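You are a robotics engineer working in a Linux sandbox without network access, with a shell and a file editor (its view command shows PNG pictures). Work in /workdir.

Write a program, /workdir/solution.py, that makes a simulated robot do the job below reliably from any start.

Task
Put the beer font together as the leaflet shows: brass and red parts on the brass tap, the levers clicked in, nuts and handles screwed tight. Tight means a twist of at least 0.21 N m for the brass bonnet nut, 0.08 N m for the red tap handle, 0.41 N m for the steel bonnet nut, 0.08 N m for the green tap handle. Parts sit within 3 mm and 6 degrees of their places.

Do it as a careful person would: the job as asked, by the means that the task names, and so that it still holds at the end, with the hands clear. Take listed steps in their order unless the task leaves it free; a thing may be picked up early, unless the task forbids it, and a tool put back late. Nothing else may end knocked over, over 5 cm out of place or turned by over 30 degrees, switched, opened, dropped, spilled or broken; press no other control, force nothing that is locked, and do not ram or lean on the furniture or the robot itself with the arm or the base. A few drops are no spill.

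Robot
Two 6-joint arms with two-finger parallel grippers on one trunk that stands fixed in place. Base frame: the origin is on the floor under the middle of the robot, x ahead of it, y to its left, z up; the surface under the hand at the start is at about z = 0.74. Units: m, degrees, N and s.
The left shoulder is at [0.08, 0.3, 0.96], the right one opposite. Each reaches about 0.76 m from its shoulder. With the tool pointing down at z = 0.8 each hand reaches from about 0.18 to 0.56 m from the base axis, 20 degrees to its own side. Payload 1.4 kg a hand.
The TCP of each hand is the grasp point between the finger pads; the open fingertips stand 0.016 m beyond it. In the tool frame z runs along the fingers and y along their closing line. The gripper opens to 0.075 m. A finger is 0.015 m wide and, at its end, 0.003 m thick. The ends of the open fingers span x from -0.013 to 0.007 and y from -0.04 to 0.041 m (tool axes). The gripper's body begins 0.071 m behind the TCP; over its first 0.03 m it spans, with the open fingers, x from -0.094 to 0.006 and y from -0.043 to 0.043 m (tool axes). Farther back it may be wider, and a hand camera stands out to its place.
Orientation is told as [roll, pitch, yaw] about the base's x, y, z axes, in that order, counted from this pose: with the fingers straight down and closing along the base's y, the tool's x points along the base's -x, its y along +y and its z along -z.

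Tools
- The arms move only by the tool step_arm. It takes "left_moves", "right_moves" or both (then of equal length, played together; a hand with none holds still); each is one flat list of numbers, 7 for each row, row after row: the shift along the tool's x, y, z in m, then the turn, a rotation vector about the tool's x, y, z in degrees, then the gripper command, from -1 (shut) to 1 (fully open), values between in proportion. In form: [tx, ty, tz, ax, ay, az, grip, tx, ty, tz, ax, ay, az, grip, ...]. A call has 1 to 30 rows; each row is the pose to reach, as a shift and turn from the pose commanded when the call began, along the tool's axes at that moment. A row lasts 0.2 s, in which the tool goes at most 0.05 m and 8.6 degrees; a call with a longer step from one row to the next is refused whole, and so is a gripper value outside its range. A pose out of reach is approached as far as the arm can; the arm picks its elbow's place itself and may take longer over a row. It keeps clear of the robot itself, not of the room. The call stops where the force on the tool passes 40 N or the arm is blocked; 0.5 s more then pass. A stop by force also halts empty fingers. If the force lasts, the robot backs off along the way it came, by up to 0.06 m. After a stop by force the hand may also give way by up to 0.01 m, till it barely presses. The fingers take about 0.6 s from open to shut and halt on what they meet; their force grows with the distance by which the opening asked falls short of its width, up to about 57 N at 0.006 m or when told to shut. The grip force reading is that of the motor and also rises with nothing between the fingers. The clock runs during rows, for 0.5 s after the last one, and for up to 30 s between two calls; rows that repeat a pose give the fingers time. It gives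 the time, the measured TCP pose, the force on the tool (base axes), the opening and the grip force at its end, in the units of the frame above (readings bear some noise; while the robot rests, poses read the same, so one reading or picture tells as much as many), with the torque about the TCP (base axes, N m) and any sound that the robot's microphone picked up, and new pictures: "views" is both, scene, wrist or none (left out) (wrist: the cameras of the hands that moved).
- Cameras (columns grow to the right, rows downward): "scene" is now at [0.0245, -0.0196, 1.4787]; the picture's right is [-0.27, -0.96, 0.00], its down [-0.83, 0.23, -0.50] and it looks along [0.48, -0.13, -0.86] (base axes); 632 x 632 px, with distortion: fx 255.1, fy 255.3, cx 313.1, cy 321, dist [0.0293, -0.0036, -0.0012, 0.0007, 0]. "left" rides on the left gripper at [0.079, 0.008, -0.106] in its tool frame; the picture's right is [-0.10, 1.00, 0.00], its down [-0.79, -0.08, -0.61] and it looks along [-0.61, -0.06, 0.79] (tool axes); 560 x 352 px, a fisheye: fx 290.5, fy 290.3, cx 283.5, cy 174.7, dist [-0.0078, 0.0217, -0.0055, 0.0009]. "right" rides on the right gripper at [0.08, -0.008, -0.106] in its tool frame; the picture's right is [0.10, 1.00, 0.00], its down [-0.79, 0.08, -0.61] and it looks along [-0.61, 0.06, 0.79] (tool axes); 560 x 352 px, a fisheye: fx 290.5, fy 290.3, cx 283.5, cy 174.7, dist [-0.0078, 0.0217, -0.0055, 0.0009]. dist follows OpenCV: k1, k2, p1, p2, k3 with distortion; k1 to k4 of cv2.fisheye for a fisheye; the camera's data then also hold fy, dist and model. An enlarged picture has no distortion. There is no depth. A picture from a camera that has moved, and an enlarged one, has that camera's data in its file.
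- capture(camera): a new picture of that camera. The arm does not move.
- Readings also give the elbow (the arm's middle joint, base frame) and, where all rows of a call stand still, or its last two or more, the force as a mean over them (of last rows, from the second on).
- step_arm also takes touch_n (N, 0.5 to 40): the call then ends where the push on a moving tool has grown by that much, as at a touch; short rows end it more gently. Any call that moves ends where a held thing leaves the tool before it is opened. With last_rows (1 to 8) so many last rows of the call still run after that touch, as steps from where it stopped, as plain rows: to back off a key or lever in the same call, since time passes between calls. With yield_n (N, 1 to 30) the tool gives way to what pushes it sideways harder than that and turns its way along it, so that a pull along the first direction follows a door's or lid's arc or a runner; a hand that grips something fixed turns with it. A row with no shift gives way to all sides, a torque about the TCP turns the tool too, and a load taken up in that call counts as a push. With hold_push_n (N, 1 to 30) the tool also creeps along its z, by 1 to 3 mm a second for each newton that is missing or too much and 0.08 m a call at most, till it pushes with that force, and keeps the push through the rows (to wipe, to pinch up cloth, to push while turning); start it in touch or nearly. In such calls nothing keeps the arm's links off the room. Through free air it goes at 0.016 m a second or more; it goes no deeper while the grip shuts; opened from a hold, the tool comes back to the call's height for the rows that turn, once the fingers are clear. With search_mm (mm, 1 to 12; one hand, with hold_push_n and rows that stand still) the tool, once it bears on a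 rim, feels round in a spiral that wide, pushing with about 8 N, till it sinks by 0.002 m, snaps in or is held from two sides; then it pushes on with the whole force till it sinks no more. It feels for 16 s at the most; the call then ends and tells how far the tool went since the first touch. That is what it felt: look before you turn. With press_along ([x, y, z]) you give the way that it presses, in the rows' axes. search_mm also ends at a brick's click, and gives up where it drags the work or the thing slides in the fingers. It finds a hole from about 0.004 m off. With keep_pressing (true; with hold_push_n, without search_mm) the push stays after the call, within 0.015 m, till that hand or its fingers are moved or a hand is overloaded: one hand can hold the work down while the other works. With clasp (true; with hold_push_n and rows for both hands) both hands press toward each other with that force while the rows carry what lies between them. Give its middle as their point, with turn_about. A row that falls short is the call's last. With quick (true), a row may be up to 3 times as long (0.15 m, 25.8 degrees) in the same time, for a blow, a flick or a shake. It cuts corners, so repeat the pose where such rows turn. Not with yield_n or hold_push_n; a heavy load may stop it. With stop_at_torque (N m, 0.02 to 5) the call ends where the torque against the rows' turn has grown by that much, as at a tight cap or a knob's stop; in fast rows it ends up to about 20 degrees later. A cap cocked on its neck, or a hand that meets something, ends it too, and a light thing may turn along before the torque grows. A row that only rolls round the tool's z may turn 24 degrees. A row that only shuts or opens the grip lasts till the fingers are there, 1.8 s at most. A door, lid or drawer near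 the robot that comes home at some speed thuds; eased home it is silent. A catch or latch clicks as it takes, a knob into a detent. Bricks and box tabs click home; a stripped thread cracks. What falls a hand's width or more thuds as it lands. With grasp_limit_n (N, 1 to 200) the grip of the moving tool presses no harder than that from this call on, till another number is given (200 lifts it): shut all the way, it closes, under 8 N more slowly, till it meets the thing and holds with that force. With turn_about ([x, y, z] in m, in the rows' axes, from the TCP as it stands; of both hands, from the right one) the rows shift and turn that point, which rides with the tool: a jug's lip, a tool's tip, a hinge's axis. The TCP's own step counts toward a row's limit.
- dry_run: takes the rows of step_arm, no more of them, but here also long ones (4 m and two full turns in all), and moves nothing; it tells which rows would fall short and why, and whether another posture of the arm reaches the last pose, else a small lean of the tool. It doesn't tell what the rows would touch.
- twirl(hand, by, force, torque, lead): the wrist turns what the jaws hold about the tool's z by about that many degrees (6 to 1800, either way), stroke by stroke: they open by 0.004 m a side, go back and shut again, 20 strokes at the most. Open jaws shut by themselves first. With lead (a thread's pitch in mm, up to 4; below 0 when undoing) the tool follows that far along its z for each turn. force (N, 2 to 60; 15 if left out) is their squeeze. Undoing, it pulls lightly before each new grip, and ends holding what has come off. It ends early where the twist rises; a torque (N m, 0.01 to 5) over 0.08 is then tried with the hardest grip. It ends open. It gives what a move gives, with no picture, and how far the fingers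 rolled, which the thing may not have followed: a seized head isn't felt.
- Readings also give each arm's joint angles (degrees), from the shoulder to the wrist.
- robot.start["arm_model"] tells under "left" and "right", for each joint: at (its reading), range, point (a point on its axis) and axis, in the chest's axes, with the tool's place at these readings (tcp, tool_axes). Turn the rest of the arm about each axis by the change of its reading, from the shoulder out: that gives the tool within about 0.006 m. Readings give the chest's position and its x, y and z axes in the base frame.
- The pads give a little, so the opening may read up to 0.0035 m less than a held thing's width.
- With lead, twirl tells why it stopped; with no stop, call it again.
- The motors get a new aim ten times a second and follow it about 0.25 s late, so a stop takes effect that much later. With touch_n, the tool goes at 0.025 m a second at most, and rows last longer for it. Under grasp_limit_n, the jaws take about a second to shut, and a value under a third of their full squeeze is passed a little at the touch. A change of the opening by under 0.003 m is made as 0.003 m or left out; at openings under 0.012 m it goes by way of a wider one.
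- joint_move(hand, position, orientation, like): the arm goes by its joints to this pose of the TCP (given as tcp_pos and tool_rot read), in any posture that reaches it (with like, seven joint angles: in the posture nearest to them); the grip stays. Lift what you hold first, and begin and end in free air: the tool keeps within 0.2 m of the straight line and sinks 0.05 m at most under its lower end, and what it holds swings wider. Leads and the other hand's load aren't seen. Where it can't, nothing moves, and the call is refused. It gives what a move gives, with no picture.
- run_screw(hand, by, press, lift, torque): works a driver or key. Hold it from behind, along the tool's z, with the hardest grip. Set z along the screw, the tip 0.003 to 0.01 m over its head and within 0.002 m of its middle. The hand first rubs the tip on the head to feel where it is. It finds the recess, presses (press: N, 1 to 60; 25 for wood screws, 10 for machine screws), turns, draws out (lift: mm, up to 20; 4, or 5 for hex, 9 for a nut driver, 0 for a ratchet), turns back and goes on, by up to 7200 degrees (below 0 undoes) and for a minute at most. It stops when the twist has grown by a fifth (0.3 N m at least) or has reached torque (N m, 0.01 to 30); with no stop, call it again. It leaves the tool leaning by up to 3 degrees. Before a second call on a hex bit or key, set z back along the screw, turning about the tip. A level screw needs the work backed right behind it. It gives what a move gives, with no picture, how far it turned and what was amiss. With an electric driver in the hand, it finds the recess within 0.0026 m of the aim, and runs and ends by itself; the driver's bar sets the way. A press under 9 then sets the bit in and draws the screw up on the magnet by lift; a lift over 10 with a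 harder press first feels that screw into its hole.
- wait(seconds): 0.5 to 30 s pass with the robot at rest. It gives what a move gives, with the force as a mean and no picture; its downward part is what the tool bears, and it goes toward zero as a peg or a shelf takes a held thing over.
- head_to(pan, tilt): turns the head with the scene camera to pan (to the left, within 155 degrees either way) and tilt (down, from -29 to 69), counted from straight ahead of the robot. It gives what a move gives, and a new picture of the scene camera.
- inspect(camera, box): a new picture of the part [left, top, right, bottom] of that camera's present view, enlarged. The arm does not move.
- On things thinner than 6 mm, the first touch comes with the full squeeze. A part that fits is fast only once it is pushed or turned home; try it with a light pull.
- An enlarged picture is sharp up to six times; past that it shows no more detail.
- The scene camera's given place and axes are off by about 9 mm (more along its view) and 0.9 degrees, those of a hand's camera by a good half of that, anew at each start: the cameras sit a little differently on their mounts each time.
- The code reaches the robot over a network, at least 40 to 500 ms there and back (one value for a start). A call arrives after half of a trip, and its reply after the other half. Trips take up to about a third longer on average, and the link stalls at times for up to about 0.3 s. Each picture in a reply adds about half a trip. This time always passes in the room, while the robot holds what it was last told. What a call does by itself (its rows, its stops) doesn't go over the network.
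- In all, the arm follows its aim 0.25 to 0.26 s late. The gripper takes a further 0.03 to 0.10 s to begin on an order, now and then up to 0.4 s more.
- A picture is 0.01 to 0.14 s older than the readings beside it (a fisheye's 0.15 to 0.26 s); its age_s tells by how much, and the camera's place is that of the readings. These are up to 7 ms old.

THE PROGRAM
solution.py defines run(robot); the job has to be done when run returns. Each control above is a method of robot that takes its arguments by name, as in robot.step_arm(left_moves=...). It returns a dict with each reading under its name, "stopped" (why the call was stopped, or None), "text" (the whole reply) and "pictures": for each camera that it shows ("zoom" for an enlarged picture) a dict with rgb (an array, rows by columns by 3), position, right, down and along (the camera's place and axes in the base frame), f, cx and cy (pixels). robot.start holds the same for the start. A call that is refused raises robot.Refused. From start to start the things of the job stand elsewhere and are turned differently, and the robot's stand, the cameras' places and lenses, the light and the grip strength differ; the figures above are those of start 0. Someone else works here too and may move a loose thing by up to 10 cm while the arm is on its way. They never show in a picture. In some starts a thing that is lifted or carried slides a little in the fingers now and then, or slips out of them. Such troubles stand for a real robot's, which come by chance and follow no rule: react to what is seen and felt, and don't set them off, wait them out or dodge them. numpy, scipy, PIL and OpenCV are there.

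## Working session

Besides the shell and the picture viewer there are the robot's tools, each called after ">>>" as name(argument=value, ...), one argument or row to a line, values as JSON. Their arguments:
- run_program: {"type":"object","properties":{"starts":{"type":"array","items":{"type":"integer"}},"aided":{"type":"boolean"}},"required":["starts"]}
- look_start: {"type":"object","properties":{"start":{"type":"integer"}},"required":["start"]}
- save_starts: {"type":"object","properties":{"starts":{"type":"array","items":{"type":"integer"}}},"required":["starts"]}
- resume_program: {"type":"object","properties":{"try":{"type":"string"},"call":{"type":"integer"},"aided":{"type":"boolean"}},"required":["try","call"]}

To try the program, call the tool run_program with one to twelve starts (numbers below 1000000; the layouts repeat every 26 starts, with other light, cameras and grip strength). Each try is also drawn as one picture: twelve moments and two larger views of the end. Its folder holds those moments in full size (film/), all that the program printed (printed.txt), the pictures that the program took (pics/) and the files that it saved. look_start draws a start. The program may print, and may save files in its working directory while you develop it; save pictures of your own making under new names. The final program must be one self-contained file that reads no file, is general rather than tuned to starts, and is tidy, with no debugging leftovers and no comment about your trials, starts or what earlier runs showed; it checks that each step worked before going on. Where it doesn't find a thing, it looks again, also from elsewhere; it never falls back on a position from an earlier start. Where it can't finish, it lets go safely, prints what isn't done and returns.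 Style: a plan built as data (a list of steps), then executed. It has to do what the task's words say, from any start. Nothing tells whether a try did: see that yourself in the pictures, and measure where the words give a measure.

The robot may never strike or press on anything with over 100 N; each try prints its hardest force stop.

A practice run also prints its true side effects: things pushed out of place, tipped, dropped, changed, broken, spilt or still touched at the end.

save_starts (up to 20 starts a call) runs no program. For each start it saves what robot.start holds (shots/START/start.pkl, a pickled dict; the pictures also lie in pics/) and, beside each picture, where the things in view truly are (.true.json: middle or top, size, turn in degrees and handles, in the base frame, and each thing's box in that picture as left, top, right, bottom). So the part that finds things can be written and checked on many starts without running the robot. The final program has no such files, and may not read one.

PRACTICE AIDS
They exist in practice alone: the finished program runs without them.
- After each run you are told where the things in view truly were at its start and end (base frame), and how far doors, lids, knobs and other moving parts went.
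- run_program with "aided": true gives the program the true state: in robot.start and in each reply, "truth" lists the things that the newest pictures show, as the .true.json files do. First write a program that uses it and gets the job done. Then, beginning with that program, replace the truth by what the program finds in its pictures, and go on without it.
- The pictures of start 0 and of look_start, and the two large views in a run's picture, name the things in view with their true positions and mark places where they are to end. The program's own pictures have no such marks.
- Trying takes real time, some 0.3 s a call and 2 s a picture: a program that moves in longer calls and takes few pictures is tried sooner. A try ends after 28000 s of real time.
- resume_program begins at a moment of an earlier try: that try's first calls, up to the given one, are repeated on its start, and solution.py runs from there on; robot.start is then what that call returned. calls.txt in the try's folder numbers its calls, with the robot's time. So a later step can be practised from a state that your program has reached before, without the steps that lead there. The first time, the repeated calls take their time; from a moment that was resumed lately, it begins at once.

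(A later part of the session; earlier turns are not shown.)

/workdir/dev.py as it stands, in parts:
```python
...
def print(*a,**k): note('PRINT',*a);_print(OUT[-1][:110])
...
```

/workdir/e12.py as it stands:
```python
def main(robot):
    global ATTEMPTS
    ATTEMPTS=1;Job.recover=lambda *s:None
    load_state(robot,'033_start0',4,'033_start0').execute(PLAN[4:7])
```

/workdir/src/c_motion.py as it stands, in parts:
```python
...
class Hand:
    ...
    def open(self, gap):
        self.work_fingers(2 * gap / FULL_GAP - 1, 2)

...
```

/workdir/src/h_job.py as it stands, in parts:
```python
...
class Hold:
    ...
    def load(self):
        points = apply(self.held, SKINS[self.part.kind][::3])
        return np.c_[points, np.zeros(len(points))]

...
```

```bash
cd /workdir; cat src/g_plan.py; cat src/e_models.py
```

```text
# ---------------------------------------------------------------------------------------------- grips and ways

TIP_CORNERS = np.array([[7, 0, 16], [-5, 0, 16]]) * MM
HOVER = 35 * MM
RETREAT = pose([0, 0, -45 * MM])


def straddle(lean, beyond, low, flipped=False):
    """The tool's pose in a turned part's frame: the fingertips reach beyond its axis and down to low (millimetres)."""
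    axes = tool_axes(0, lean * DEG) @ about(2, flipped * np.pi)
    corners = TIP_CORNERS @ axes.T
    return pose([beyond * MM - corners[:, 0].max(), 0, low * MM - corners[:, 2].min()], axes)


@dataclass(eq=False)
class Grip:
    tool: np.ndarray  # in the part's frame
    width: float
    penalty: float
    for_tap: bool     # the others serve to bring a part to a better place on the bench

    @property
    def opening(self):
        return min(self.width + 11 * MM, FULL_GAP)


def upright_grips(width, *lows):
    return [Grip(straddle(lean, 7, low), width * MM, abs(lean - 35) / 200 + 0.2 * k, lean >= 0)
            for k, low in enumerate(lows) for lean in (-15, 0, 12, 24, 32, 40, 47, 53, 60, 68, 78, 90)]


def righting_grips(kind, width):
    """Grips on a part that stands on its head. With those that lean far, it can be laid on its side."""
    flip = turned(np.eye(4), MIDDLES[kind], about(1, np.pi))
    return [Grip(flip @ straddle(lean, 5, 2), width * MM, 0.3 * (-30 < lean < 45), False) for lean in (-40, -37, -15, 10, 30, 50, 53)]


def side_grips(beyond, stations):
    """Grips across a long part. A station is the fingers' low, the width there, a penalty, and if it suits the tap."""
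    return [Grip(straddle(lean, beyond * depth, low, flipped), width * MM, abs(lean - 90) / 150 + penalty + 0.5 * (1 - depth), for_tap and not flipped)
            for low, width, penalty, for_tap in stations for lean in range(48, 133, 14) for flipped in (False, True) for depth in (1, 0.55)]


def rim_grips(width, leans, rolls, short):
    """Grips across a badge's disc; short gives, for a lean, how far short of its middle the grasp point stays."""
    grips = []
    for lean, roll in itertools.product(leans, {way * roll for roll in rolls for way in (1, -1)}):
        axes = about(0, roll * DEG) @ tool_axes(0, lean * DEG)
        grips.append(Grip(pose(UP * 52 * MM - axes @ UP * short(lean) * MM, axes), width * MM, abs(roll) / 300 + abs(lean - 50) / 600, True))
    return grips


@dataclass
class Fitting:
    """How a kind of part is held and put on. The heights are those of its foot over the neck or socket."""
    grips: list
    squeeze: float
    ready: float     # clear of the tap
    entry: float     # where it has to be lined up
    release: float
    seat: float
    hole: float = 0  # how far above its foot it has to be lined up


LEVER_STATIONS = [(31, 8, 0, True), (41, 8.5, 0.15, True), (19, 8, 0.1, False), (2, 14.5, 0.1, False)]
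HANDLE_STATIONS = [(3, 19.5, 0, True), (24, 21, 0.2, True), (46, 24, 0.3, True), (70, 27, 0.2, False)]
FITTINGS = {
    'badge': Fitting(rim_grips(61, (30, 40, 50, 58, 65, 72, 80), (0, 15, 30, 40, 48), lambda lean: 8), 30, 18 * MM, 0, -17.5 * MM, -17.5 * MM),
    'lever': Fitting(side_grips(3.5, LEVER_STATIONS), 45, 16 * MM, 0, -18 * MM, -18 * MM),
    'ring': Fitting(upright_grips(21, -5, -1), 25, 52 * MM, 36 * MM, 9 * MM, 0),
    'nut': Fitting(upright_grips(31, 2, 7), 30, 48 * MM, 21 * MM, -4 * MM, -8 * MM, hole=15 * MM),
    'collar': Fitting(upright_grips(20, 1), 25, 50 * MM, 36 * MM, 12 * MM, 10 * MM),
    'handle': Fitting(side_grips(7, HANDLE_STATIONS), 45, 52 * MM, 36 * MM, 27 * MM, 20.5 * MM),
}
# Further grips for parts that don't stand upright.
FALLEN_GRIPS = {
    'badge': rim_grips(61, (57, 63, 70, 80, 90), (0, 20, 35, 48), lambda lean: 13 + (90 - lean) / 13),
    'nut': righting_grips('nut', 31),
    'collar': righting_grips('collar', 20),
}


def upward(tools):
    """The way up that keeps a part between the fingers."""
    closing = tools[..., :3, 1]
    return unit(UP - closing * closing[..., 2:])


def rate(hand, passes, gap, solids):
    """How easily a hand gets through some poses (first axis), for each of many choices: 0 is barely, 1 is well."""
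    quality = hand.slack(passes).min(0) / (12 * DEG)
    reached = quality > 0
    if reached.any():
        room = hand.clearance(passes[:, reached].reshape(-1, 4, 4), gap, solids).reshape(len(passes), -1).min(0)
        quality[reached] = np.minimum(quality[reached], room / (12 * MM))
    return quality


def varied(merits, attempt):
    """Merits that are the more mixed up the more attempts have failed, so that the next one differs."""
    return merits * np.random.default_rng([attempt, len(merits)]).uniform(1 - 0.2 * min(attempt, 3), 1, len(merits))


def in_sight(eyes, point, solids):
    """From which of some places nothing blocks the view of a point."""
    probes = point + (eyes - point)[:, None] * np.linspace(0.12, 0.9, 14)[:, None]
    room = least_distance(pose(probes.reshape(-1, 3)), np.zeros((1, 3)), solids)
    return room.reshape(probes.shape[:2]).min(1) > 1 * MM


@dataclass
class Option:
    """How well a hand can use a grip on a part whose frame is spun about its axis to suit them."""
    frame: np.ndarray
    quality: float


@dataclass
class Way:
    """A hand takes a part from source to target with one grip."""
    hand: Hand
    grip: Grip
    source: np.ndarray
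    target: np.ndarray
    merit: float
    to_tap: bool


def best_of(ways):
    return max(ways, key=lambda way: way.merit, default=Way(None, None, None, None, 0, False))


def best_way(starts, ends, to_tap):
    """The best way between two places, each given by its options under the keys (hand, grip)."""
    pairs = [(*choice, start, ends[choice]) for choice, start in starts.items() if choice in ends]
    return best_of(Way(hand, grip, a.frame, b.frame, min(a.quality, b.quality, 1) * (1 - grip.penalty + 0.05 * (a.quality + b.quality)), to_tap)
                   for hand, grip, a, b in pairs)


def detour(starts, spots, prospects):
    """The best way to one of some spots, given the merit of going on from each."""
    ways = [best_way(starts, spot, False) for spot in spots]
    for way, prospect in zip(ways, prospects):
        way.merit = min(way.merit, prospect) * (0.5 + 0.2 * min(prospect, 1))
    return best_of(ways)


def leading(options, count):
    """The best few choices of each hand."""
    ranked = sorted(options, key=lambda choice: -min(options[choice].quality, 1) * (1 - choice[1].penalty))
    return [choice for k, choice in enumerate(ranked) if sum(other[0] is choice[0] for other in ranked[:k]) < count]


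class Planner:
    """Chooses the hand and the grip for one part."""

    def __init__(self, hands, scene, part, attempt=0):
        self.scene, self.part, self.fitting, self.attempt = scene, part, FITTINGS[part.kind], attempt
        self.spins = pose(axes=about(2, np.radians([0] if part.kind == 'badge' else range(0, 360, 10))))
        self.solids = scene.solids([part])
        self.righting = FALLEN_GRIPS.get(part.kind, []) if part.frame[2, 2] < 0.7 else []
        choices = list(itertools.product(hands, self.fitting.grips + self.righting))
        self.favours = dict(zip(choices, varied(np.ones(len(choices)), max(attempt - 1, 0))))

    def bench_passes(self, tools):
        return np.array([shifted(tools, share * HOVER * upward(tools)) for share in (0, 0.5, 1)])

    def tap_passes(self, tools):
        released = shifted(tools, UP * self.fitting.release)
        return np.array([released, released @ RETREAT, shifted(tools, UP * self.fitting.ready)])

    def options(self, frame, choices, passes, solids, heights):
        """Those of some pairs of a hand and a grip that can be used on the part in a pose, each with its best spin.

        From the last of its passes, the hand's camera should see the part's axis from the first height to the second.
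        """
        frames = (frame if self.part.kind == 'badge' else along(frame[:3, 3], frame[:3, 2])) @ self.spins
        (low, high), found = apply(frame, np.outer(heights, UP)), {}
        for hand, grip in choices:
            tools, favour = frames @ grip.tool, self.favours[hand, grip]
            usable = np.flatnonzero((abs(tools[:, 2, 1]) < (0.1 if self.part.squat else 0.75)) & (tools[:, 2, 2] < 0.5) & (hand.slack(tools) > 0))
            if len(usable):
                way = passes(tools[usable])
                quality = rate(hand, way, grip.opening, solids)
                seen = in_sight(hand.camera(way[-1])[:, :3, 3], high, solids) & hand.has_in_view(way[-1], low)
                quality = np.where(seen, quality, 0.35 * np.minimum(quality, 1))
                best = np.argmax(np.minimum(quality, 1.5) * (1 - 0.8 * abs(tools[usable, 2, 1])) + 0.02 * quality)
                if quality[best] > 0:
                    found[hand, grip] = Option(frames[usable[best]], favour * min(quality[best], 2 * favour ** 3))
        return found

    def on_bench(self, frame, choices, solids=None):
        return self.options(frame, choices, self.bench_passes, solids or self.solids, [MIDDLES[self.part.kind][2]] * 2)

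    def on_tap(self, choices):
        heights = min(self.fitting.entry - 20 * MM, 6 * MM), self.fitting.ready + MIDDLES[self.part.kind][2]
        return self.options(self.scene.mount(self.part), choices, self.tap_passes, self.scene.solids_round(self.part), heights)

    def way(self):
        """The way to the tap or, if that is poor, the first leg of one over one or two free spots on the bench."""
        part, scene = self.part, self.scene
        at_tap = self.on_tap([choice for choice in self.favours if choice[1].for_tap])
        here = self.on_bench(part.frame, self.favours)
        if max((option.quality for option in here.values()), default=0) < 0.1:
            here = self.on_bench(part.frame, self.favours, scene.solids([other for other in scene.parts.values() if not other.fitted])) or here
        direct = best_way(here, at_tap, True)
        if direct.merit > 0.45 or not here:
            return direct
        choices = leading(here, 4) + leading(at_tap, 14 if self.righting else 4)
        choices += [choice for choice in self.favours if choice[1] in self.righting]
        frames = scene.free_spots(part.kind, part.tilts if part.squat else part.tilts[:1], 75, self.attempt)
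        spots = [self.on_bench(frame, dict.fromkeys(choices)) for frame in frames]
        prospects = [best_way(spot, at_tap, True).merit for spot in spots]
        prospects = [max(prospect, detour(spot, spots, prospects).merit) for spot, prospect in zip(spots, prospects)]
        return best_of([direct, detour(here, spots, prospects)])


SIGHT = unit([-0.35, 0, 0.94])


def combinations(*choices):
    """For each of some lists of choices, its value in every combination of them."""
    return [values.ravel() for values in np.meshgrid(*choices)]


def spotter_pose(spotter, worker, scene, part, frame, attempt):
    """A pose from which the idle hand's camera sees a part and its place across the working hand's view; or None."""
    mount, angles = scene.mount(part)[:3, 3], np.radians(range(0, 360, 30))
    point = mount + UP * FITTINGS[part.kind].entry
    marks = apply(frame, SKINS[part.kind][SKINS[part.kind][:, 2] < 25 * MM])
    surroundings = mount + MM * np.array([(20 * np.cos(a), 20 * np.sin(a), z) for a in angles for z in (-12, 0, 20)])
    headings, leans, distances = combinations(range(-110, 111, 10), range(25, 91, 13), (0.26, 0.31, 0.37))
    axes = tool_axes(headings * DEG, leans * DEG)
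    tools = pose(point - np.einsum('nij,nj->ni', axes, spotter.mount[:3, 3] + distances[:, None] * SIGHT), axes)
    tools = np.concatenate([[spotter.tool], tools])
    quality = np.minimum(rate(spotter, tools[None], spotter.gap, scene.solids() + worker.solids()) / 2, 1)
    tools, quality = tools[quality > 0.4], quality[quality > 0.4]
    if not len(tools):
        return None
    cameras, screens, things = spotter.camera(tools), worker.screens(worker.tool), scene.things_round(part)
    offsets = point - cameras[:, :3, 3]
    facing = np.einsum('nij,j,ni->n', tools[:, :3, :3], SIGHT, unit(offsets)) > np.cos(12 * DEG)
    across = np.linalg.norm(np.cross(unit(offsets), unit(point - worker.camera(worker.tool)[:3, 3])), axis=-1)
    seen = np.array([(1 - screened(screens, marks, eye).mean()) * (1 - hidden(surroundings, eye, things, 0.25).mean()) ** 3 for eye in cameras[:, :3, 3]])
    merit = facing * quality ** 0.5 * across * seen / np.linalg.norm(offsets, axis=-1) ** 0.5
    merit *= np.where(abs(tools - spotter.tool).max((1, 2)) < 1e-9, 0.5 if attempt else 1.25, 1)
    return tools[varied(merit, attempt).argmax()] if merit.max() > 0.25 else None


@dataclass
class Thread:
    """How a part is screwed down; twists are in newton metres."""
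    turns: float
    width: float
    low: float       # of the fingertips over the part's foot, in millimetres
    stop: float      # the twist that ends a quick stroke
    squeezes: tuple  # for the quick strokes, and then for each try at tightening
    needed: float
    aim: float


THREADS = {
    ('nut', 'brass'): Thread(3, 31 * MM, 2, 0.17, (25, 50, 70), 0.21, 0.42),
    ('nut', 'steel'): Thread(3, 31 * MM, 2, 0.2, (30, 70), 0.41, 0.7),
    ('handle', 'brass'): Thread(4, 19.5 * MM, 6, 0.14, (25, 35, 50), 0.08, 0.27),
    ('handle', 'steel'): Thread(4, 19.5 * MM, 6, 0.14, (25, 35, 50), 0.08, 0.27),
}


def stroke_plan(hands, scene, part):
    """The hand, the grip and the headings, from first to last, of the longest easy clockwise stroke round a part."""
    fitting, thread = FITTINGS[part.kind], THREADS[part.kind, part.tap]
    headings, best = np.radians(range(120, -121, -5)), (0,)
    frames, solids = pose(scene.mount(part)[:3, 3], about(2, headings)), scene.solids_round(part)
    for hand, lean in itertools.product(hands, (62, 70, 80, 90)):
        held = straddle(lean, 10, thread.low)
        tools = shifted(frames @ held, UP * fitting.seat)
        quality = rate(hand, np.array([tools, tools @ RETREAT, shifted(tools, UP * 8 * MM)]), thread.width + 16 * MM, solids)
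        for first, count in itertools.product(range(len(headings)), range(7, 24)):
            span = quality[first:first + count]
            merit = len(span) * min(span.min(), 0.8) + np.minimum(span, 2).mean()
            if span.min() > 0.3 and merit > best[0]:
                best = merit, hand, held, headings[first:first + count]
    if not best[0]:
        raise Trouble('no hand can turn it')
    return best[1:]


def overlook_pose(hand, spot, solids, distance, slope):
    """A pose from which a hand's camera looks down on a spot from about this distance and slope, and its merit."""
    headings, leans, shares = combinations(range(-120, 121, 15), range(-25, 36, 6), (0.85, 1, 1.2))
    axes = tool_axes(headings * DEG, leans * DEG)
    ahead = hand.mount[:3, 3] + distance * shares[:, None] * hand.mount[:3, 2]
    tools = pose(spot - np.einsum('nij,nj->ni', axes, ahead), axes)
    slopes = np.arcsin(-(axes @ hand.mount[:3, 2])[:, 2])
    merit = np.minimum(rate(hand, tools[None], FULL_GAP, solids), 2) * (1 - abs(slopes - slope) - abs(shares - 1))
    merit *= in_sight(hand.camera(tools)[:, :3, 3], spot, solids)
    return tools[merit.argmax()], merit.max()


def calibration_poses(hand, scene, solids, count):
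    """Poses with widely differing joint angles, in each of which the hand's camera looks at bare wood."""
    random, tries = np.random.default_rng(0), 6000
    wood = scene.wood(0.16)
    spots = random.choice(scene.bench.points[wood >= min(0.6, np.percentile(wood, 80))], tries)
    headings, leans, rolls = (random.uniform(*span, tries) * DEG for span in ((-120, 120), (-35, 22), (-28, 28)))
    axes = tool_axes(headings, leans) @ about(0, rolls)
    rays = axes @ hand.mount[:3, 2]
    tools = pose(spots - rays * random.uniform(0.24, 0.34, (tries, 1)) - axes @ hand.mount[:3, 3], axes)
    tools = tools[(rays[:, 2] < -0.55) & (hand.slack(tools) > 15 * DEG)][:500]
    tools = tools[hand.clearance(tools, FULL_GAP, solids) > 0.9 * FAR]
    q, chosen = hand.joints(tools) * [2, 2, 2, 1.5, 1.5, 0.6], [0]
    while len(chosen) < min(count, len(tools)):
        chosen.append(cdist(q, q[chosen]).min(1).argmax())
    return tools[chosen[:len(tools)]]


# ---------------------------------------------------------------------------------------------- the things of the job

def at_mm(x=0, y=0, z=0, axis=None):
    return pose(np.array([x, y, z]) * MM) if axis is None else along(np.array([x, y, z]) * MM, axis)


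def drum(start, end, radius):
    length = np.linalg.norm(np.subtract(end, start))
    return Lathe([(0, 0), (radius, 0), (radius, length), (0, length)], at_mm(*start, np.subtract(end, start)))


def raised(shape, height):
    """A turned shape, moved along its axis by some millimetres."""
    return [Lathe(piece.corners / MM + [0, height], smooth=piece.smooth) for piece in shape]


def fingertips(gap):
    """The outline of both fingertips as a hand's own camera sees it, in the tool's frame."""
    corners = np.array([(-17.2, 0, 2.2), (-4.7, 0, 16.3), (4.6, 0, 16.1), (6.2, 1.2, 15), (6.6, 2.4, 13.9), (7, 4.55, 0.1), (7, 6.4, -10.4)])
    return [Wire((corners + [0, gap / MM / 2, 0]) * [1, way, 1]) for way in (1, -1)]


SHAPES = {
    'badge': [Lathe([(0, -3), (25.8, -3), (27.3, -3), (30.8, -3), (30.8, 3), (0, 3)], at_mm(z=52, axis=(1, 0, 0))), Brick((-2.9, -11.9, 0), (2.9, 11.9, 23))],
    'lever': [Lathe([(0, 0), (4.9, 0), (7.5, 3), (7.5, 14), (3.95, 16.6), (3.95, 39.5), (4.4, 40), (4.4, 53), (3.4, 54), (0, 54)], smooth=[3, 4, 5, 6, 7])],
    'ring': [Lathe([(4.8, 0), (11, 0.3), (11, 4.4), (10.4, 5), (5.75, 5), (4.8, 4.2)])],
    'nut': [Lathe([(13, 0), (15.5, 0), (16, 0.5), (16, 17), (15, 18), (5.1, 18), (5.1, 15), (12, 15), (12, 1)], smooth=[1, 7, 8])],
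    'collar': [Lathe([(4.9, 0), (10.5, 0), (10.3, 7), (9.9, 8.8), (8.8, 10), (5.4, 10), (4.9, 9.3)], smooth=[2, 3])],
    'handle': [Lathe([(0, 16), (9.35, 16), (9.75, 29), (12.95, 76.5), (12.95, 82), (12.3, 88.5), (10, 93), (6.5, 95), (0, 95)], smooth=range(9)),
               Lathe([(5.8, 0), (9.9, 0.1), (9.9, 16.3), (0, 16.3), (0, 14), (4.75, 14), (4.75, 0.9)], smooth=[5])],
}

# The font's frame lies on the bench, midway below the necks of the two taps.
NECKS = {'brass': at_mm(0, 62, 236), 'steel': at_mm(0, -62, 236)}
SOCKET_FROM_NECK = at_mm(84.5, 0, 16)
NECK = [Lathe([(7.85, -31), (12.8, -31), (12.8, -14.8), (11.8, -14.8), (11.8, -1), (10.85, 0), (8.9, 0), (7.85, -1)], smooth=[0, 1, 3, 4])]
SOCKET = [Brick((-6.9, -15.6, -18), (6.9, 15.6, 0))]
TAP = [Lathe([(0, -25.3), (6.5, -25), (9.6, -23.3), (11.9, -21.3), (12.85, -18.5), (12.85, 30), (9.6, 30), (9.6, 54), (0, 54)], at_mm(z=-31.2, axis=(1, 0, 0)), range(9)),
       drum((24.8, 0, -31.2), (35, 0, -31.2), 15.75), drum((49.7, 0, -31.2), (56, 0, -31.2), 18.7),
       drum((-17, 0, -33), (-37.7, 0, -46.8), 5.2), drum((-35, 0, -46), (-42, 0, -80), 8)]
SEAM = [Wire([(12.8 * np.cos(a), 12.8 * np.sin(a), 12.8 * abs(np.cos(a)) - 31.1) for a in np.radians(range(0, 361, 15))])]
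PLATE = [Brick((-104, -125, 0), (126, 125, 5)), Brick((-96, -112, 5), (13, 112, 23))]
TOWER = [drum((86, 0, 5), (86, 0, 12), 41), drum((86, 0, 5), (86, 0, 205), 28), drum((86, -108, 205), (86, 108, 205), 32)]
FRONT, WALL = -225, 190
LEAFLET = [Brick((0, -210, 0), (3, 210, 306))]
LEAFLET_LEAN = 13.5 * DEG
HOLDERS = {
    'ring': [Brick((-25, -78, 0), (25, 78, 15)), drum((0, 59, 15), (0, 59, 34), 10), drum((0, -50, 15), (0, -50, 25), 4), drum((0, 5, 15), (0, 5, 25), 7)],
    'badge': [Brick((-25, -65, 0), (25, 65, 15)), Brick((-6, -46, 15), (6, -14, 30)), drum((0, 41, 15), (0, 41, 30), 4)],
}
ON_HOLDER = {'ring': at_mm(0, 5, 25), 'badge': at_mm(0, -30, 16)}
```

```bash
cd /workdir; ls runs/045_start17 runs/045_start17/* | head -60; wc -l runs/045_start17/calls.txt; cat go.sh mk.sh nt.sh all.py; cat dev.py
```

```text
runs/045_start17/calls.txt
runs/045_start17/film.png
runs/045_start17/printed.txt
runs/045_start17/solution.py

runs/045_start17:
calls.txt
film
film.png
pics
printed.txt
solution.py

runs/045_start17/film:
00_0s.png
01_43s.png
02_99s.png
03_196s.png
04_304s.png
05_473s.png
06_742s.png
07_922s.png
08_1137s.png
09_1399s.png
10_1744s.png
11_2152s.png

runs/045_start17/pics:
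000_left.json
000_left.png
000_right.json
000_right.png
000_scene.json
000_scene.png
008_scene.json
008_scene.png
009_scene.json
009_scene.png
010_zoom.json
010_zoom.png
011_zoom.json
011_zoom.png
012_zoom.json
012_zoom.png
013_zoom.json
013_zoom.png
014_zoom.json
014_zoom.png
015_zoom.json
015_zoom.png
016_zoom.json
016_zoom.png
017_zoom.json
017_zoom.png
018_zoom.json
018_zoom.png
019_zoom.json
019_zoom.png
020_zoom.json
020_zoom.png
1013 runs/045_start17/calls.txt
#!/bin/bash
# go.sh RUN K FIXED [END] : build a resume experiment, print the call number
cat > e12.py <<X
def main(robot):
    global ATTEMPTS
    ${STRICT-ATTEMPTS=1;Job.recover=lambda *s:None}
    load_state(robot,'$1',$2,'$3').execute(PLAN[$2:$4])
X
./mk.sh e12.py; python3 -c "import ast,pickle;ast.parse(open('solution.py').read());print('call',pickle.load(open('runs/$1/state$2.pkl','rb'))['n'])"
#!/bin/bash
cat src/[a-x]_*.py dev.py $1 > solution.py
#!/bin/bash
# nt.sh RUN [lo hi] : notes without the small stuff
grep -v "fit register\|fit look_at\|fit observe\|fit height\|settle miss" runs/$1/notes.txt | awk -v lo=${2:-0} -v hi=${3:-99999} '{n=substr($1,2)+0} n>=lo&&n<=hi' | sed 's/  */ /g;s/\[ /[/g;s/ \]/]/g' | cut -c1-${W:-150}
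def main(robot):
    Job(robot).execute(PLAN)

# ---- dev helpers
import pickle,sys,time,os
from PIL import Image
np.set_printoptions(precision=1,suppress=True,linewidth=220)
LOG=[];BASE=[0];OUT=[];SHOTS=[];FITS=[]
_print=print
def note(*a):
    OUT.append(' '.join(['[%d]'%(BASE[0]+len(LOG))]+[str(x) for x in a]))
def print(*a,**k): note('PRINT',*a);_print(OUT[-1][:110])
_call=Link.call
def _logged(self,control,**a):
    r=_call(self,control,**a)
    d={k:v for k,v in r.items() if k not in('pictures','arm_model')}
    d['call']=control;d['args']=a;LOG.append(d)
    odd=[l for l in r['text'].split('\n') if l.startswith(('heard','stopped','the ')) or 'out of reach' in l]
    if odd: note('  !!',control,' | '.join(odd)[:200])
    return r
Link.call=_logged
def draw2(v,items,size=330):
    im=(255*(v.rgb/255.)**0.75).astype(np.uint8)
    for (shape,frame),c in zip(items,((0,255,255),(255,0,255),(255,255,0))):
        p,t=visible_edges(shape,frame,v.position,2*MM);p=apply(frame,p);p=p[~screened(v.screens,p,v.position)]
        for u in v.project(p): cv2.circle(im,tuple(int(x) for x in np.round(np.clip(u,-9,9999)*16)),18,c,-1,cv2.LINE_AA,4)
    if v.frame[2,1]>0: im=im[::-1,::-1]
    return cv2.resize(im,(size,size),interpolation=cv2.INTER_AREA)
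_fit=fit
def fit(views,shape,frame,ways,centre=(0,0,0),*a,**k):
    t=time.process_time();P0,s=_fit(views,shape,frame,ways,centre,*a,**k);P=P0 if P0.ndim==2 else P0[-1];who=sys._getframe(1)
    if who.f_code.co_name.startswith('<'): who=who.f_back
    who=who.f_code.co_name
    if who not in('lying_loose','find_holders','on_holders','find_font'):
        enc=lambda sh:[(type(p).__name__,{k:v for k,v in p.__dict__.items() if k!='section'}) for p in sh]
        if all(type(v) is View for v in views): FITS.append(dict(n=BASE[0]+len(LOG),who=who,views=[v.__dict__|dict(rgb=int(v.rgb.sum(dtype=np.int64)),fields={},screens=[s.astype(np.float32) for s in v.screens]) for v in views],shape=enc(shape),frame=frame,ways=ways,centre=centre,a=a,cover=[(enc(s),f) for s,f in k.get('cover',())[:1]],P=P,s=s))
        note('    fit',who,'%.2f'%s,'d',(apply(P,centre)-apply(frame,centre))*1000,'r',rotation_vector(P[:3,:3]@frame[:3,:3].T)/DEG,'%.1fs'%(time.process_time()-t))
        if who not in('register','sight_bench_from') and (who!='height_on_tap' or not sys._getframe(1).f_locals['fits']) and (who!='observe' or not sys._getframe(1).f_locals['fits'] or s>sys._getframe(1).f_locals['fits'][0][1]+0.04):
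            for i,v in enumerate(views):
                im=draw2(v,[(shape,P0 if P0.ndim==2 else P0[i])]+list(k.get('cover',()))[:1]*(who!='spot_on_bench'));cv2.putText(im,'%d %s %.2f'%(BASE[0]+len(LOG),who,s),(3,12),0,0.42,(255,255,0),1,cv2.LINE_AA);SHOTS.append((BASE[0]+len(LOG),cv2.imencode('.jpg',im[...,::-1])[1]))
    return P0,s
NAMES={'badge':'beer badge','lever':'tap lever','ring':'bearing ring','nut':'bonnet nut','collar':'collar','handle':'tap handle'}
def true_of(job,part,near=None):
    c=[t for t in job.link.readings.get('truth',[]) if t['name']==f'{part.colour} {NAMES[part.kind]}']
    if near is not None: c.sort(key=lambda t:np.linalg.norm(np.array(t['centre'])-near))
    return c[0] if c else None
def tt(job,part,near=None):
    t=true_of(job,part,near);return t and 'true %s yaw %s tilt %s'%(t['centre'],t['yaw'],t['tilt'])
def hl(T): return 'head %.0f lean %.0f side %.0f'%(np.degrees(np.arctan2(-T[0,1],T[1,1])),np.degrees(np.arccos(-T[2,2])),np.degrees(np.arcsin(T[2,1])))
def hook(cls,name,after):
    f=getattr(cls,name)
    def g(self,*a,**k):
        r=f(self,*a,**k);after(self,r,*a,**k);return r
    setattr(cls,name,g)
def _way(p,w): w.hand and note('  way',p.part,w.hand.side,'tap' if w.to_tap else 'REGRASP','m %.2f'%w.merit,'w %.0f'%(w.grip.width*1000),'at',p.part.middle*1000,'take',hl(w.source@w.grip.tool),'leave',hl(w.target@w.grip.tool))
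hook(Planner,'way',_way)
def _obs(j,seen,*a):
    h=j.hold.way.hand;rel=j.hold.frame[:3,3]-j.hold.way.target[:3,3]
    note('  seen',rel*1000,'tilt',j.hold.frame[:2,2]/DEG,'err',j.hold.error*1000,'F',h.reading('contact_force'),'gap %.1f'%(h.gap*1000),tt(j,j.hold.part,j.hold.frame[:3,3]))
hook(Job,'observe',_obs)
hook(Job,'post_spotter',lambda j,r,*a:note('  spotter','head' if r is j.head else hl(r.tool)))
hook(Job,'height_on_tap',lambda j,r,part,eyes,h,*a:note('  on tap %.1f (%.1f) score %.2f'%(r[0]*1000,h*1000,r[1]),tt(j,part,j.scene.mount(part)[:3,3])))
hook(Hand,'squeeze',lambda h,r,f:note('    squeeze',f,'gap %.1f'%(h.gap*1000),'F',h.reading('contact_force'),hl(h.tool)))
hook(Hand,'come_down',lambda h,r,goal,*a:note('    settle miss',(h.tool-goal)[:3,3]*1000,'lead',h.lead/DEG))
hook(Calibration,'fit',lambda c,r,*a:note('  calibration rms %.2f'%r,len(c.sights),'head',c.head*np.r_[[1000]*3,[1/DEG]*3],*[c.seats[s]*np.r_[[1000]*3,[1/DEG]*3] for s in PARKED]))
def _follow(h,r,tools,lead=0,**k):
    if k or (np.ndim(lead) and len(tools)==2 and np.allclose(tools[0],tools[1]) and h.grip==-1):
        F,M=h.reading('contact_force'),h.reading('wrist_torque');note('    turn',hl(h.tool),'F',F,'Mz %.2f'%M[2],'miss',(h.tool-tools[-1])[:3,3]*1000,(r or '')[:50])
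hook(Hand,'follow',_follow)
hook(Job,'tighten',lambda j,r,h,*a:note('  tighten %.2f'%r,[(t['name'][-6:],t['yaw']) for t in j.link.readings.get('truth',[]) if t['centre'][2]>0.9 and abs(t['centre'][1]-h.tool[1,3])<0.05 and ('nut' in t['name'] or 'handle' in t['name'])]))
def _survey(sc,r,head):
    T={}
    for d in LOG[-12:]:
        for t in d.get('truth',[]): T[t['name'],t['centre'][1]>sc.font[1,3] and 'ring' in t['name']]=t
    o=[]
    for p in sc.parts.values():
        if p.fitted: continue
        c=[t for t in T.values() if t['name']==f'{p.colour} {NAMES[p.kind]}']
        if p.frame is None: o.append(f'{p}: NONE');continue
        e=min([p.middle-t['centre'] for t in c],key=np.linalg.norm,default=None)
        o.append(f'{p.tap[0]}{p.kind[:3]} '+('?' if e is None else str(np.round(e*1000).astype(int))))
    note('  survey font',sc.font[:3,3]*1000,len(sc.holders),' '.join(o))
hook(Scene,'survey',_survey)
def save_state(job,k):
    sc=job.scene;b=sc.bench
    pickle.dump(dict(n=BASE[0]+len(LOG),k=k,cal=(job.calibration.head,job.calibration.flex,job.calibration.zeros,job.calibration.seats),font=sc.font,leaflet=sc.leaflet,holders=sc.holders,
        parts={key:(p.frame,p.fitted,p.upset) for key,p in sc.parts.items()},hands=[(h.grip,h.aim,h.mount) for h in job.hands],told=job.head.lens.told,readings={k:v for k,v in job.link.readings.items() if k not in('pictures',)}),open(f'state{k}.pkl','wb'))
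    if k==1: save_fixed(job)
def save_fixed(job):
    b=job.scene.bench;f=b.fields;b.fields={};pickle.dump(dict(bench={k:(v.astype(np.uint8) if k in('rgb','seen') else v) for k,v in b.__dict__.items() if k!='points'},head=job.head.lens.__dict__|dict(fields={}),lenses=[h.lens.__dict__|dict(fields={}) for h in job.hands],arms={s:a.__dict__ for s,a in job.calibration.arms.items()}),open('fixed.pkl','wb'));b.fields=f
def make(cls,d):
    o=object.__new__(cls);o.__dict__.update(d);return o
def load_state(robot,run,k,fixed=None):
    S=pickle.load(open(f'/workdir/runs/{run}/state{k}.pkl','rb'));X=pickle.load(open(f'/workdir/runs/{fixed or run}/fixed.pkl','rb'));BASE[0]=S['n']
    link=make(Link,dict(robot=robot,readings={**S['readings'],**(robot.start if robot else {})},sounds=[]));cal=Calibration({s:make(Arm,d) for s,d in X['arms'].items()});cal.head,cal.flex,cal.zeros,cal.seats=S['cal']
    hands=[make(Hand,dict(link=link,side=s,calibration=cal,arm=cal.arms[s],grip=g,aim=a,mount=m,lens=make(View,l))) for s,(g,a,m),l in zip(PARKED,S['hands'],X['lenses'])]
    sc=Scene();sc.font,sc.leaflet,sc.holders=S['font'],S['leaflet'],S['holders'];b=sc.bench=make(BenchMap,X['bench']);b.points=b.place(np.stack(np.meshgrid(*map(np.arange,b.size)),-1))
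    for key,(f,fitted,*u) in S['parts'].items(): sc.parts[key].frame,sc.parts[key].fitted,sc.parts[key].upset=f,fitted,bool(u and u[0])
    job=make(Job,dict(link=link,calibration=cal,hands=hands,scene=sc,head=make(Head,dict(link=link,calibration=cal,lens=make(View,X['head']))),hold=None,calibrated=True,attempt=0))
    return job
def _step(name):
    f=getattr(Job,name)
    def g(self,*a):
        k=PLAN.index((name,*a));note('STEP',k,describe(name,*a),'clock',self.link.readings['clock'],'cpu %.0f'%time.process_time())
        r=f(self,*a);save_state(self,k+1);flush();return r
    setattr(Job,name,g)
for _n in('prepare','fit','screw','finish'): _step(_n)
def flush():
    open('notes.txt','w').write('\n'.join(OUT)+'\n');pickle.dump(SHOTS,open('shots.pkl','wb'));pickle.dump(FITS,open('fits.pkl','wb'))
def run(robot):
    try: main(robot)
    except Exception:
        import traceback;note(traceback.format_exc());_print(traceback.format_exc()[-600:])
    finally: note('END clock',LOG and LOG[-1].get('clock'),'cpu %.0f'%time.process_time());flush();pickle.dump(LOG,open('log.pkl','wb'))
def truth_now(job):
    job.head.look();return job.link.readings['truth']
def truth_map(run):
    """affine map true -> map frame, from the first survey"""
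    S=pickle.load(open(f'/workdir/runs/{run}/state1.pkl','rb'));L=pickle.load(open(f'/workdir/runs/{run}/log.pkl','rb'))[:S['n']];T={}
    for d in L[-12:]:
        for t in d.get('truth',[]): T[t['name']]=t
    a,b=[],[]
    for (k,tap),(f,*_) in S['parts'].items():
        p=Part(k,tap,f)
        if k!='ring' and f is not None: a.append([*T[f'{p.colour} {NAMES[k]}']['centre'][:2],1]);b.append(p.middle[:2])
    return np.linalg.lstsq(np.array(a),np.array(b),rcond=None)[0]
def set_true(job,part,M,truth):
    c=[t for t in truth if t['name']==f'{part.colour} {NAMES[part.kind]}'];c.sort(key=lambda t:-t['centre'][1]*(1 if part.tap=='brass' else -1));t=c[0]
    xy=np.r_[t['centre'][:2],1]@M;tilt=min((0,90,180),key=lambda a:abs(a-t['tilt']))
    if part.frame is not None and abs(np.degrees(np.arccos(part.frame[2,2]))-tilt)<20: part.frame=shifted(part.frame,np.r_[xy-part.middle[:2],0])
    else: part.frame=shifted(stances(part.kind,[tilt])[0],[*xy,0])
    return t
def _bear(self,action,*a):
    try: action(*a)
    except Exception as e:
        if not isinstance(e,Trouble):
            import traceback;note('EXC',traceback.format_exc()[-500:])
        return e
Job.bear=_bear
```

>>> look_start(
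  start=17,
)

```text
clock: 0.0
left_tcp_pos: [0.399, 0.3009, 0.8848]
left_tool_rot: [0.3, -0.1, -0.3]
left_contact_force: [0.1, 0.1, -0.4]
left_wrist_torque: [-0.04, 0.02, -0.02]
left_finger_gap: 0.075
left_gripper_force: 0.1
left_joint angles: [0.0, 27.0, 0.0, 92.8, 60.0, 90.3, -0.3]
left_elbow: [0.2, 0.3, 1.195]
right_tcp_pos: [0.3999, -0.3009, 0.8845]
right_tool_rot: [-0.3, -0.4, 0.3]
right_contact_force: [-0.3, -0.1, 0.4]
right_wrist_torque: [0.0, 0.01, 0.01]
right_finger_gap: 0.075
right_gripper_force: 0.1
right_joint angles: [0.0, 27.1, 0.0, 92.8, 59.8, 90.3, -0.3]
right_elbow: [0.1999, -0.3001, 1.1951]
chest position: [0.0001, 0.0001, 0.9601]
chest axes: [[1.0, 0.0, 0.0], [0.0, 1.0, 0.0], [0.0, 0.0, 1.0]]
head pan, tilt: [4.0, 55.3]
pictures: runs/046_start17/pics/000_scene.png, runs/046_start17/pics/000_right.png, runs/046_start17/pics/000_left.png
```

View /workdir/runs/046_start17/pics/000_right.png

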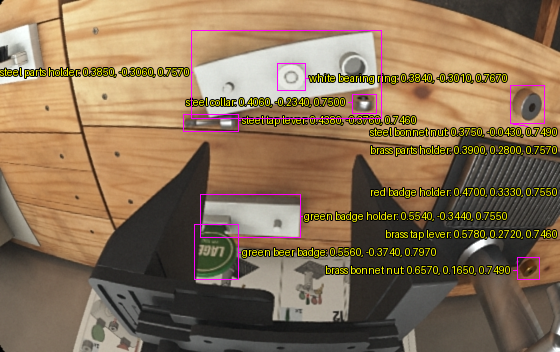

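View /workdir/runs/045_start17/film.png

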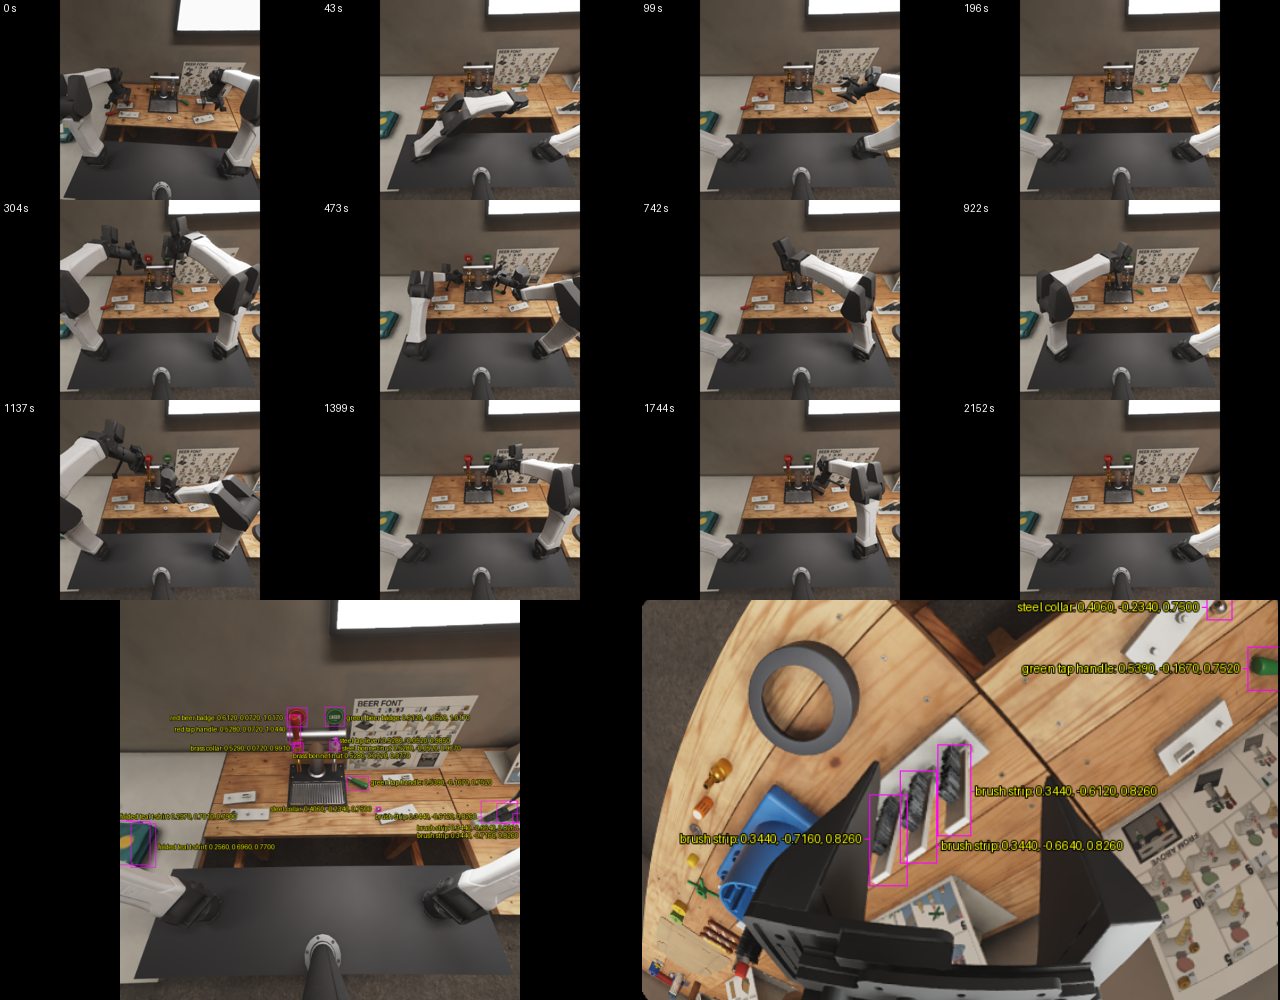

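```bash
cd /workdir; ls runs/046_start17/pics; cat runs/046_start17/pics/*.true.json 2>/dev/null | head -c 1500; ls shots; sed -n 640,760p runs/045_start17/calls.txt | cut -c1-110
```

```text
000_left.json
000_left.png
000_right.json
000_right.png
000_scene.json
000_scene.png
0
1
10
11
12
13
14
15
2
3
4
5
6
7
8
9
640 1276.8 s wait
641 1277.0 s inspect
642 1277.3 s inspect
643 1280.5 s step_arm
644 1281.7 s wait
645 1281.8 s inspect
646 1282.1 s inspect
647 1284.5 s step_arm
648 1286.2 s step_arm
649 1287.4 s wait
650 1287.6 s inspect
651 1288.2 s inspect
652 1290.8 s step_arm
653 1296.1 s step_arm
654 1299.9 s step_arm
655 1301.5 s step_arm
656 1306.8 s step_arm
657 1308.0 s wait
658 1308.2 s inspect
659 1313.9 s step_arm
660 1315.1 s wait
661 1315.3 s inspect
662 1316.7 s step_arm
663 1318.9 s step_arm
664 1324.2 s step_arm
665 1325.4 s step_arm
666 1328.9 s step_arm
667 1330.6 s step_arm
668 1335.7 s step_arm
669 1337.0 s step_arm
670 1340.6 s step_arm
671 1342.3 s step_arm
672 1347.4 s step_arm
673 1348.7 s step_arm
674 1352.2 s step_arm
675 1354.0 s step_arm
676 1359.2 s step_arm
677 1360.4 s step_arm
678 1363.9 s step_arm
679 1365.8 s step_arm
680 1370.9 s step_arm
681 1372.0 s step_arm
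682 1375.5 s step_arm
683 1377.2 s step_arm
684 1382.3 s step_arm
685 1383.5 s step_arm
686 1387.1 s step_arm
687 1389.0 s step_arm
688 1394.2 s step_arm
689 1395.5 s step_arm
690 1399.0 s step_arm
691 1400.9 s step_arm
692 1406.0 s step_arm
693 1407.3 s step_arm
694 1410.8 s step_arm
695 1412.8 s step_arm
696 1417.8 s step_arm
697 1419.1 s step_arm
698 1422.6 s step_arm
699 1424.5 s step_arm
700 1429.1 s step_arm
701 1430.0 s joint_move
702 1431.3 s step_arm
703 1434.6 s step_arm
704 1436.1 s step_arm
705 1437.2 s step_arm
706 1438.3 s step_arm
707 1439.4 s step_arm
708 1440.5 s step_arm
709 1441.5 s step_arm
710 1442.6 s step_arm
711 1443.7 s step_arm
712 1444.8 s step_arm
713 1445.9 s step_arm
714 1447.0 s step_arm
715 1448.1 s step_arm
716 1449.2 s step_arm
717 1450.3 s step_arm
718 1451.4 s step_arm
719 1452.7 s step_arm
720 1454.5 s step_arm
721 1457.0 s step_arm
722 1458.0 s step_arm
723 1458.9 s joint_move
724 1460.2 s step_arm
725 1461.0 s step_arm
726 1462.5 s step_arm
727 1463.6 s step_arm
728 1464.7 s step_arm
729 1465.8 s step_arm
730 1466.9 s step_arm
731 1468.0 s step_arm
732 1469.1 s step_arm
733 1470.2 s step_arm
734 1471.3 s step_arm
735 1472.3 s step_arm
736 1473.4 s step_arm
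737 1474.5 s step_arm
738 1475.6 s step_arm
739 1476.7 s step_arm
740 1477.8 s step_arm
741 1478.9 s step_arm
742 1480.8 s step_arm
743 1482.7 s step_arm
744 1484.9 s step_arm
745 1485.8 s joint_move
746 1487.1 s step_arm
747 1488.4 s step_arm
748 1489.9 s step_arm
749 1491.0 s step_arm
750 1492.1 s step_arm
751 1493.2 s step_arm
752 1494.3 s step_arm
753 1495.4 s step_arm
754 1496.5 s step_arm
755 1497.6 s step_arm
756 1498.7 s step_arm
757 1499.8 s step_arm
758 1500.8 s step_arm
759 1501.9 s step_arm
760 1503.0 s step_arm
```

```bash
cd /workdir; ls runs/045_start17/pics | grep png | tail -75 | tr '\n' ' '; grep -n "inspect\|head_to\|capture" runs/045_start17/calls.txt | tail -130 | awk '{printf "%s:%s ", $1,$4}' | sed 's/[0-9]*://1' | head -c 2500; cat sheet.py; python3 - <<'E'
import json,glob
for s in range(16):
    T={}
    for f in glob.glob(f'shots/{s}/pics/*.true.json'):
        d=json.load(open(f))
        for t in (d if isinstance(d,list) else d.get('things',d.get('truth',[]))):
            T[t['name']]=t
    print(s,[(n[:9],t.get('tilt'),t['centre'][2]) for n,t in sorted(T.items()) if 'collar' in n or 'nut' in n])
E
```

```text
865_zoom.png 866_zoom.png 867_zoom.png 868_zoom.png 869_zoom.png 873_zoom.png 874_zoom.png 875_zoom.png 876_zoom.png 883_zoom.png 885_zoom.png 886_zoom.png 887_zoom.png 888_zoom.png 889_zoom.png 890_zoom.png 891_zoom.png 892_zoom.png 893_zoom.png 894_zoom.png 898_zoom.png 899_zoom.png 900_zoom.png 901_zoom.png 906_zoom.png 907_zoom.png 908_zoom.png 909_zoom.png 916_zoom.png 918_zoom.png 919_zoom.png 920_zoom.png 921_zoom.png 922_zoom.png 923_zoom.png 924_zoom.png 925_zoom.png 926_zoom.png 927_zoom.png 931_zoom.png 932_zoom.png 933_zoom.png 934_zoom.png 940_zoom.png 942_zoom.png 943_zoom.png 944_zoom.png 945_zoom.png 946_zoom.png 947_zoom.png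 948_zoom.png 949_zoom.png 950_zoom.png 951_zoom.png 956_zoom.png 957_zoom.png 958_zoom.png 959_zoom.png 964_zoom.png 965_zoom.png 966_zoom.png 967_zoom.png 973_zoom.png 978_zoom.png 984_zoom.png 986_zoom.png 987_zoom.png 988_zoom.png 989_zoom.png 990_zoom.png 991_zoom.png 992_zoom.png 993_zoom.png 994_zoom.png 995_zoom.png 792:inspect 793:793:inspect 794:794:inspect 799:799:inspect 801:801:inspect 802:802:inspect 803:803:inspect 804:804:inspect 805:805:inspect 806:806:inspect 807:807:inspect 808:808:inspect 809:809:inspect 810:810:inspect 814:814:inspect 815:815:inspect 816:816:inspect 817:817:inspect 823:823:inspect 825:825:inspect 826:826:inspect 827:827:inspect 828:828:inspect 829:829:inspect 830:830:inspect 831:831:inspect 832:832:inspect 833:833:inspect 834:834:inspect 838:838:inspect 839:839:inspect 840:840:inspect 841:841:inspect 846:846:inspect 847:847:inspect 848:848:inspect 849:849:inspect 855:855:inspect 857:857:inspect 858:858:inspect 859:859:inspect 860:860:inspect 861:861:inspect 862:862:inspect 863:863:inspect 864:864:inspect 865:865:inspect 866:866:inspect 870:870:inspect 871:871:inspect 872:872:inspect 873:873:inspect 879:879:inspect 881:881:inspect 882:882:inspect 883:883:inspect 884:884:inspect 885:885:inspect 886:886:inspect 887:887:inspect 888:888:inspect 889:889:inspect 890:890:inspect 894:894:inspect 895:895:inspect 896:896:inspect 897:897:inspect 902:902:inspect 903:903:inspect 904:904:inspect 905:905:inspect 911:911:inspect 916:916:inspect 922:922:inspect 924:924:inspect 925:925:inspect 926:926:inspect 927:927:inspect 928:928:inspect 929:929:inspect 930:930:inspect 931:931:inspect 932:932:inspect 933:933:inspect 937:937:inspect 938:938:inspect 939:939:inspect 940:940:inspect 945:945:inspect 946:946:inspect 947:947:inspect 948:948:inspect 954:954:inspect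 956:956:inspect 957:957:inspect 958:958:inspect 959:959:inspect 960:960:inspect 961:961:inspect 962:962:inspect 963:963:inspect 964:964:inspect 965:965:inspect 969:969:inspect 970:970:inspect 971:971:inspect 972:972:inspect 977:977:inspect 978:978:inspect 979:979:inspect 980:980:inspect 982:982:inspect 983:983:inspect 984:984:inspect 985:985:inspect 986:986:inspect 987:987:inspect 988:988:inspect 989:989:inspect 990:990:inspect 991:991:inspect 995:995:inspect 996:996:inspect 997:997:inspect 998:998:inspect 1003:1003:inspect 1004:1004:inspect 1005:1005:inspect 1006:1006:inspect 1012:1012:inspect import sys,glob
from PIL import Image,ImageDraw
def sheet(files,cols,size,out='pics/a.png',rot=False):
    ims=[Image.open(f).convert('RGB') if isinstance(f,str) else Image.fromarray(f) for f in files]
    h=max(int(size*i.size[1]/i.size[0]) for i in ims)
    W=Image.new('RGB',(cols*size,h*((len(ims)+cols-1)//cols)))
    for k,im in enumerate(ims):
        if rot: im=im.rotate(180)
        im=im.resize((size,int(size*im.size[1]/im.size[0])),Image.LANCZOS)
        ImageDraw.Draw(im).text((3,3),files[k].split('/')[-1] if isinstance(files[k],str) else str(k),fill=(0,255,255))
        W.paste(im,((k%cols)*size,(k//cols)*h))
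    W.save(out)
if __name__=='__main__':
    run,cols,size,rot=sys.argv[1:5]
    sheet([glob.glob(f'runs/{run}/pics/{int(i):03d}_*.png')[0] for i in sys.argv[5:]],int(cols),int(size),rot=rot=='r')
0 [('brass bon', 0, 0.749), ('brass col', 0, 0.745), ('steel bon', 0, 0.749), ('steel col', 0, 0.745)]
1 [('brass bon', 0, 0.749), ('brass col', 0, 0.745), ('steel bon', 0, 0.749), ('steel col', 0, 0.745)]
2 [('brass bon', 0, 0.749), ('brass col', 0, 0.745), ('steel bon', 0, 0.749), ('steel col', 0, 0.745)]
3 [('brass bon', 0, 0.749), ('brass col', 0, 0.745), ('steel bon', 0, 0.749), ('steel col', 0, 0.745)]
4 [('brass bon', 0, 0.749), ('brass col', 0, 0.745), ('steel bon', 0, 0.749), ('steel col', 0, 0.745)]
5 [('brass bon', 0, 0.749), ('brass col', 0, 0.745), ('steel bon', 0, 0.749), ('steel col', 0, 0.745)]
6 [('brass bon', 0, 0.749), ('brass col', 0, 0.745), ('steel bon', 0, 0.749), ('steel col', 0, 0.745)]
7 [('brass bon', 0, 0.749), ('brass col', 0, 0.745), ('steel bon', 0, 0.749), ('steel col', 0, 0.745)]
8 [('brass bon', 0, 0.749), ('brass col', 0, 0.745), ('steel bon', 0, 0.749), ('steel col', 0, 0.745)]
9 [('brass bon', 0, 0.749), ('brass col', 0, 0.745), ('steel bon', 0, 0.749), ('steel col', 0, 0.745)]
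10 [('brass bon', 0, 0.749), ('brass col', 0, 0.745), ('steel bon', 0, 0.749), ('steel col', 0, 0.745)]
11 [('brass bon', 0, 0.749), ('brass col', 0, 0.745), ('steel bon', 0, 0.749), ('steel col', 0, 0.745)]
12 [('brass bon', 0, 0.749), ('brass col', 0, 0.745), ('steel bon', 0, 0.749), ('steel col', 0, 0.745)]
13 [('brass bon', 0, 0.749), ('brass col', 0, 0.745), ('steel bon', 0, 0.749), ('steel col', 0, 0.745)]
14 [('brass bon', 0, 0.749), ('brass col', 0, 0.745), ('steel bon', 0, 0.749), ('steel col', 0, 0.745)]
15 [('brass bon', 0, 0.749), ('brass col', 0, 0.745), ('steel bon', 0, 0.749), ('steel col', 0, 0.745)]
```

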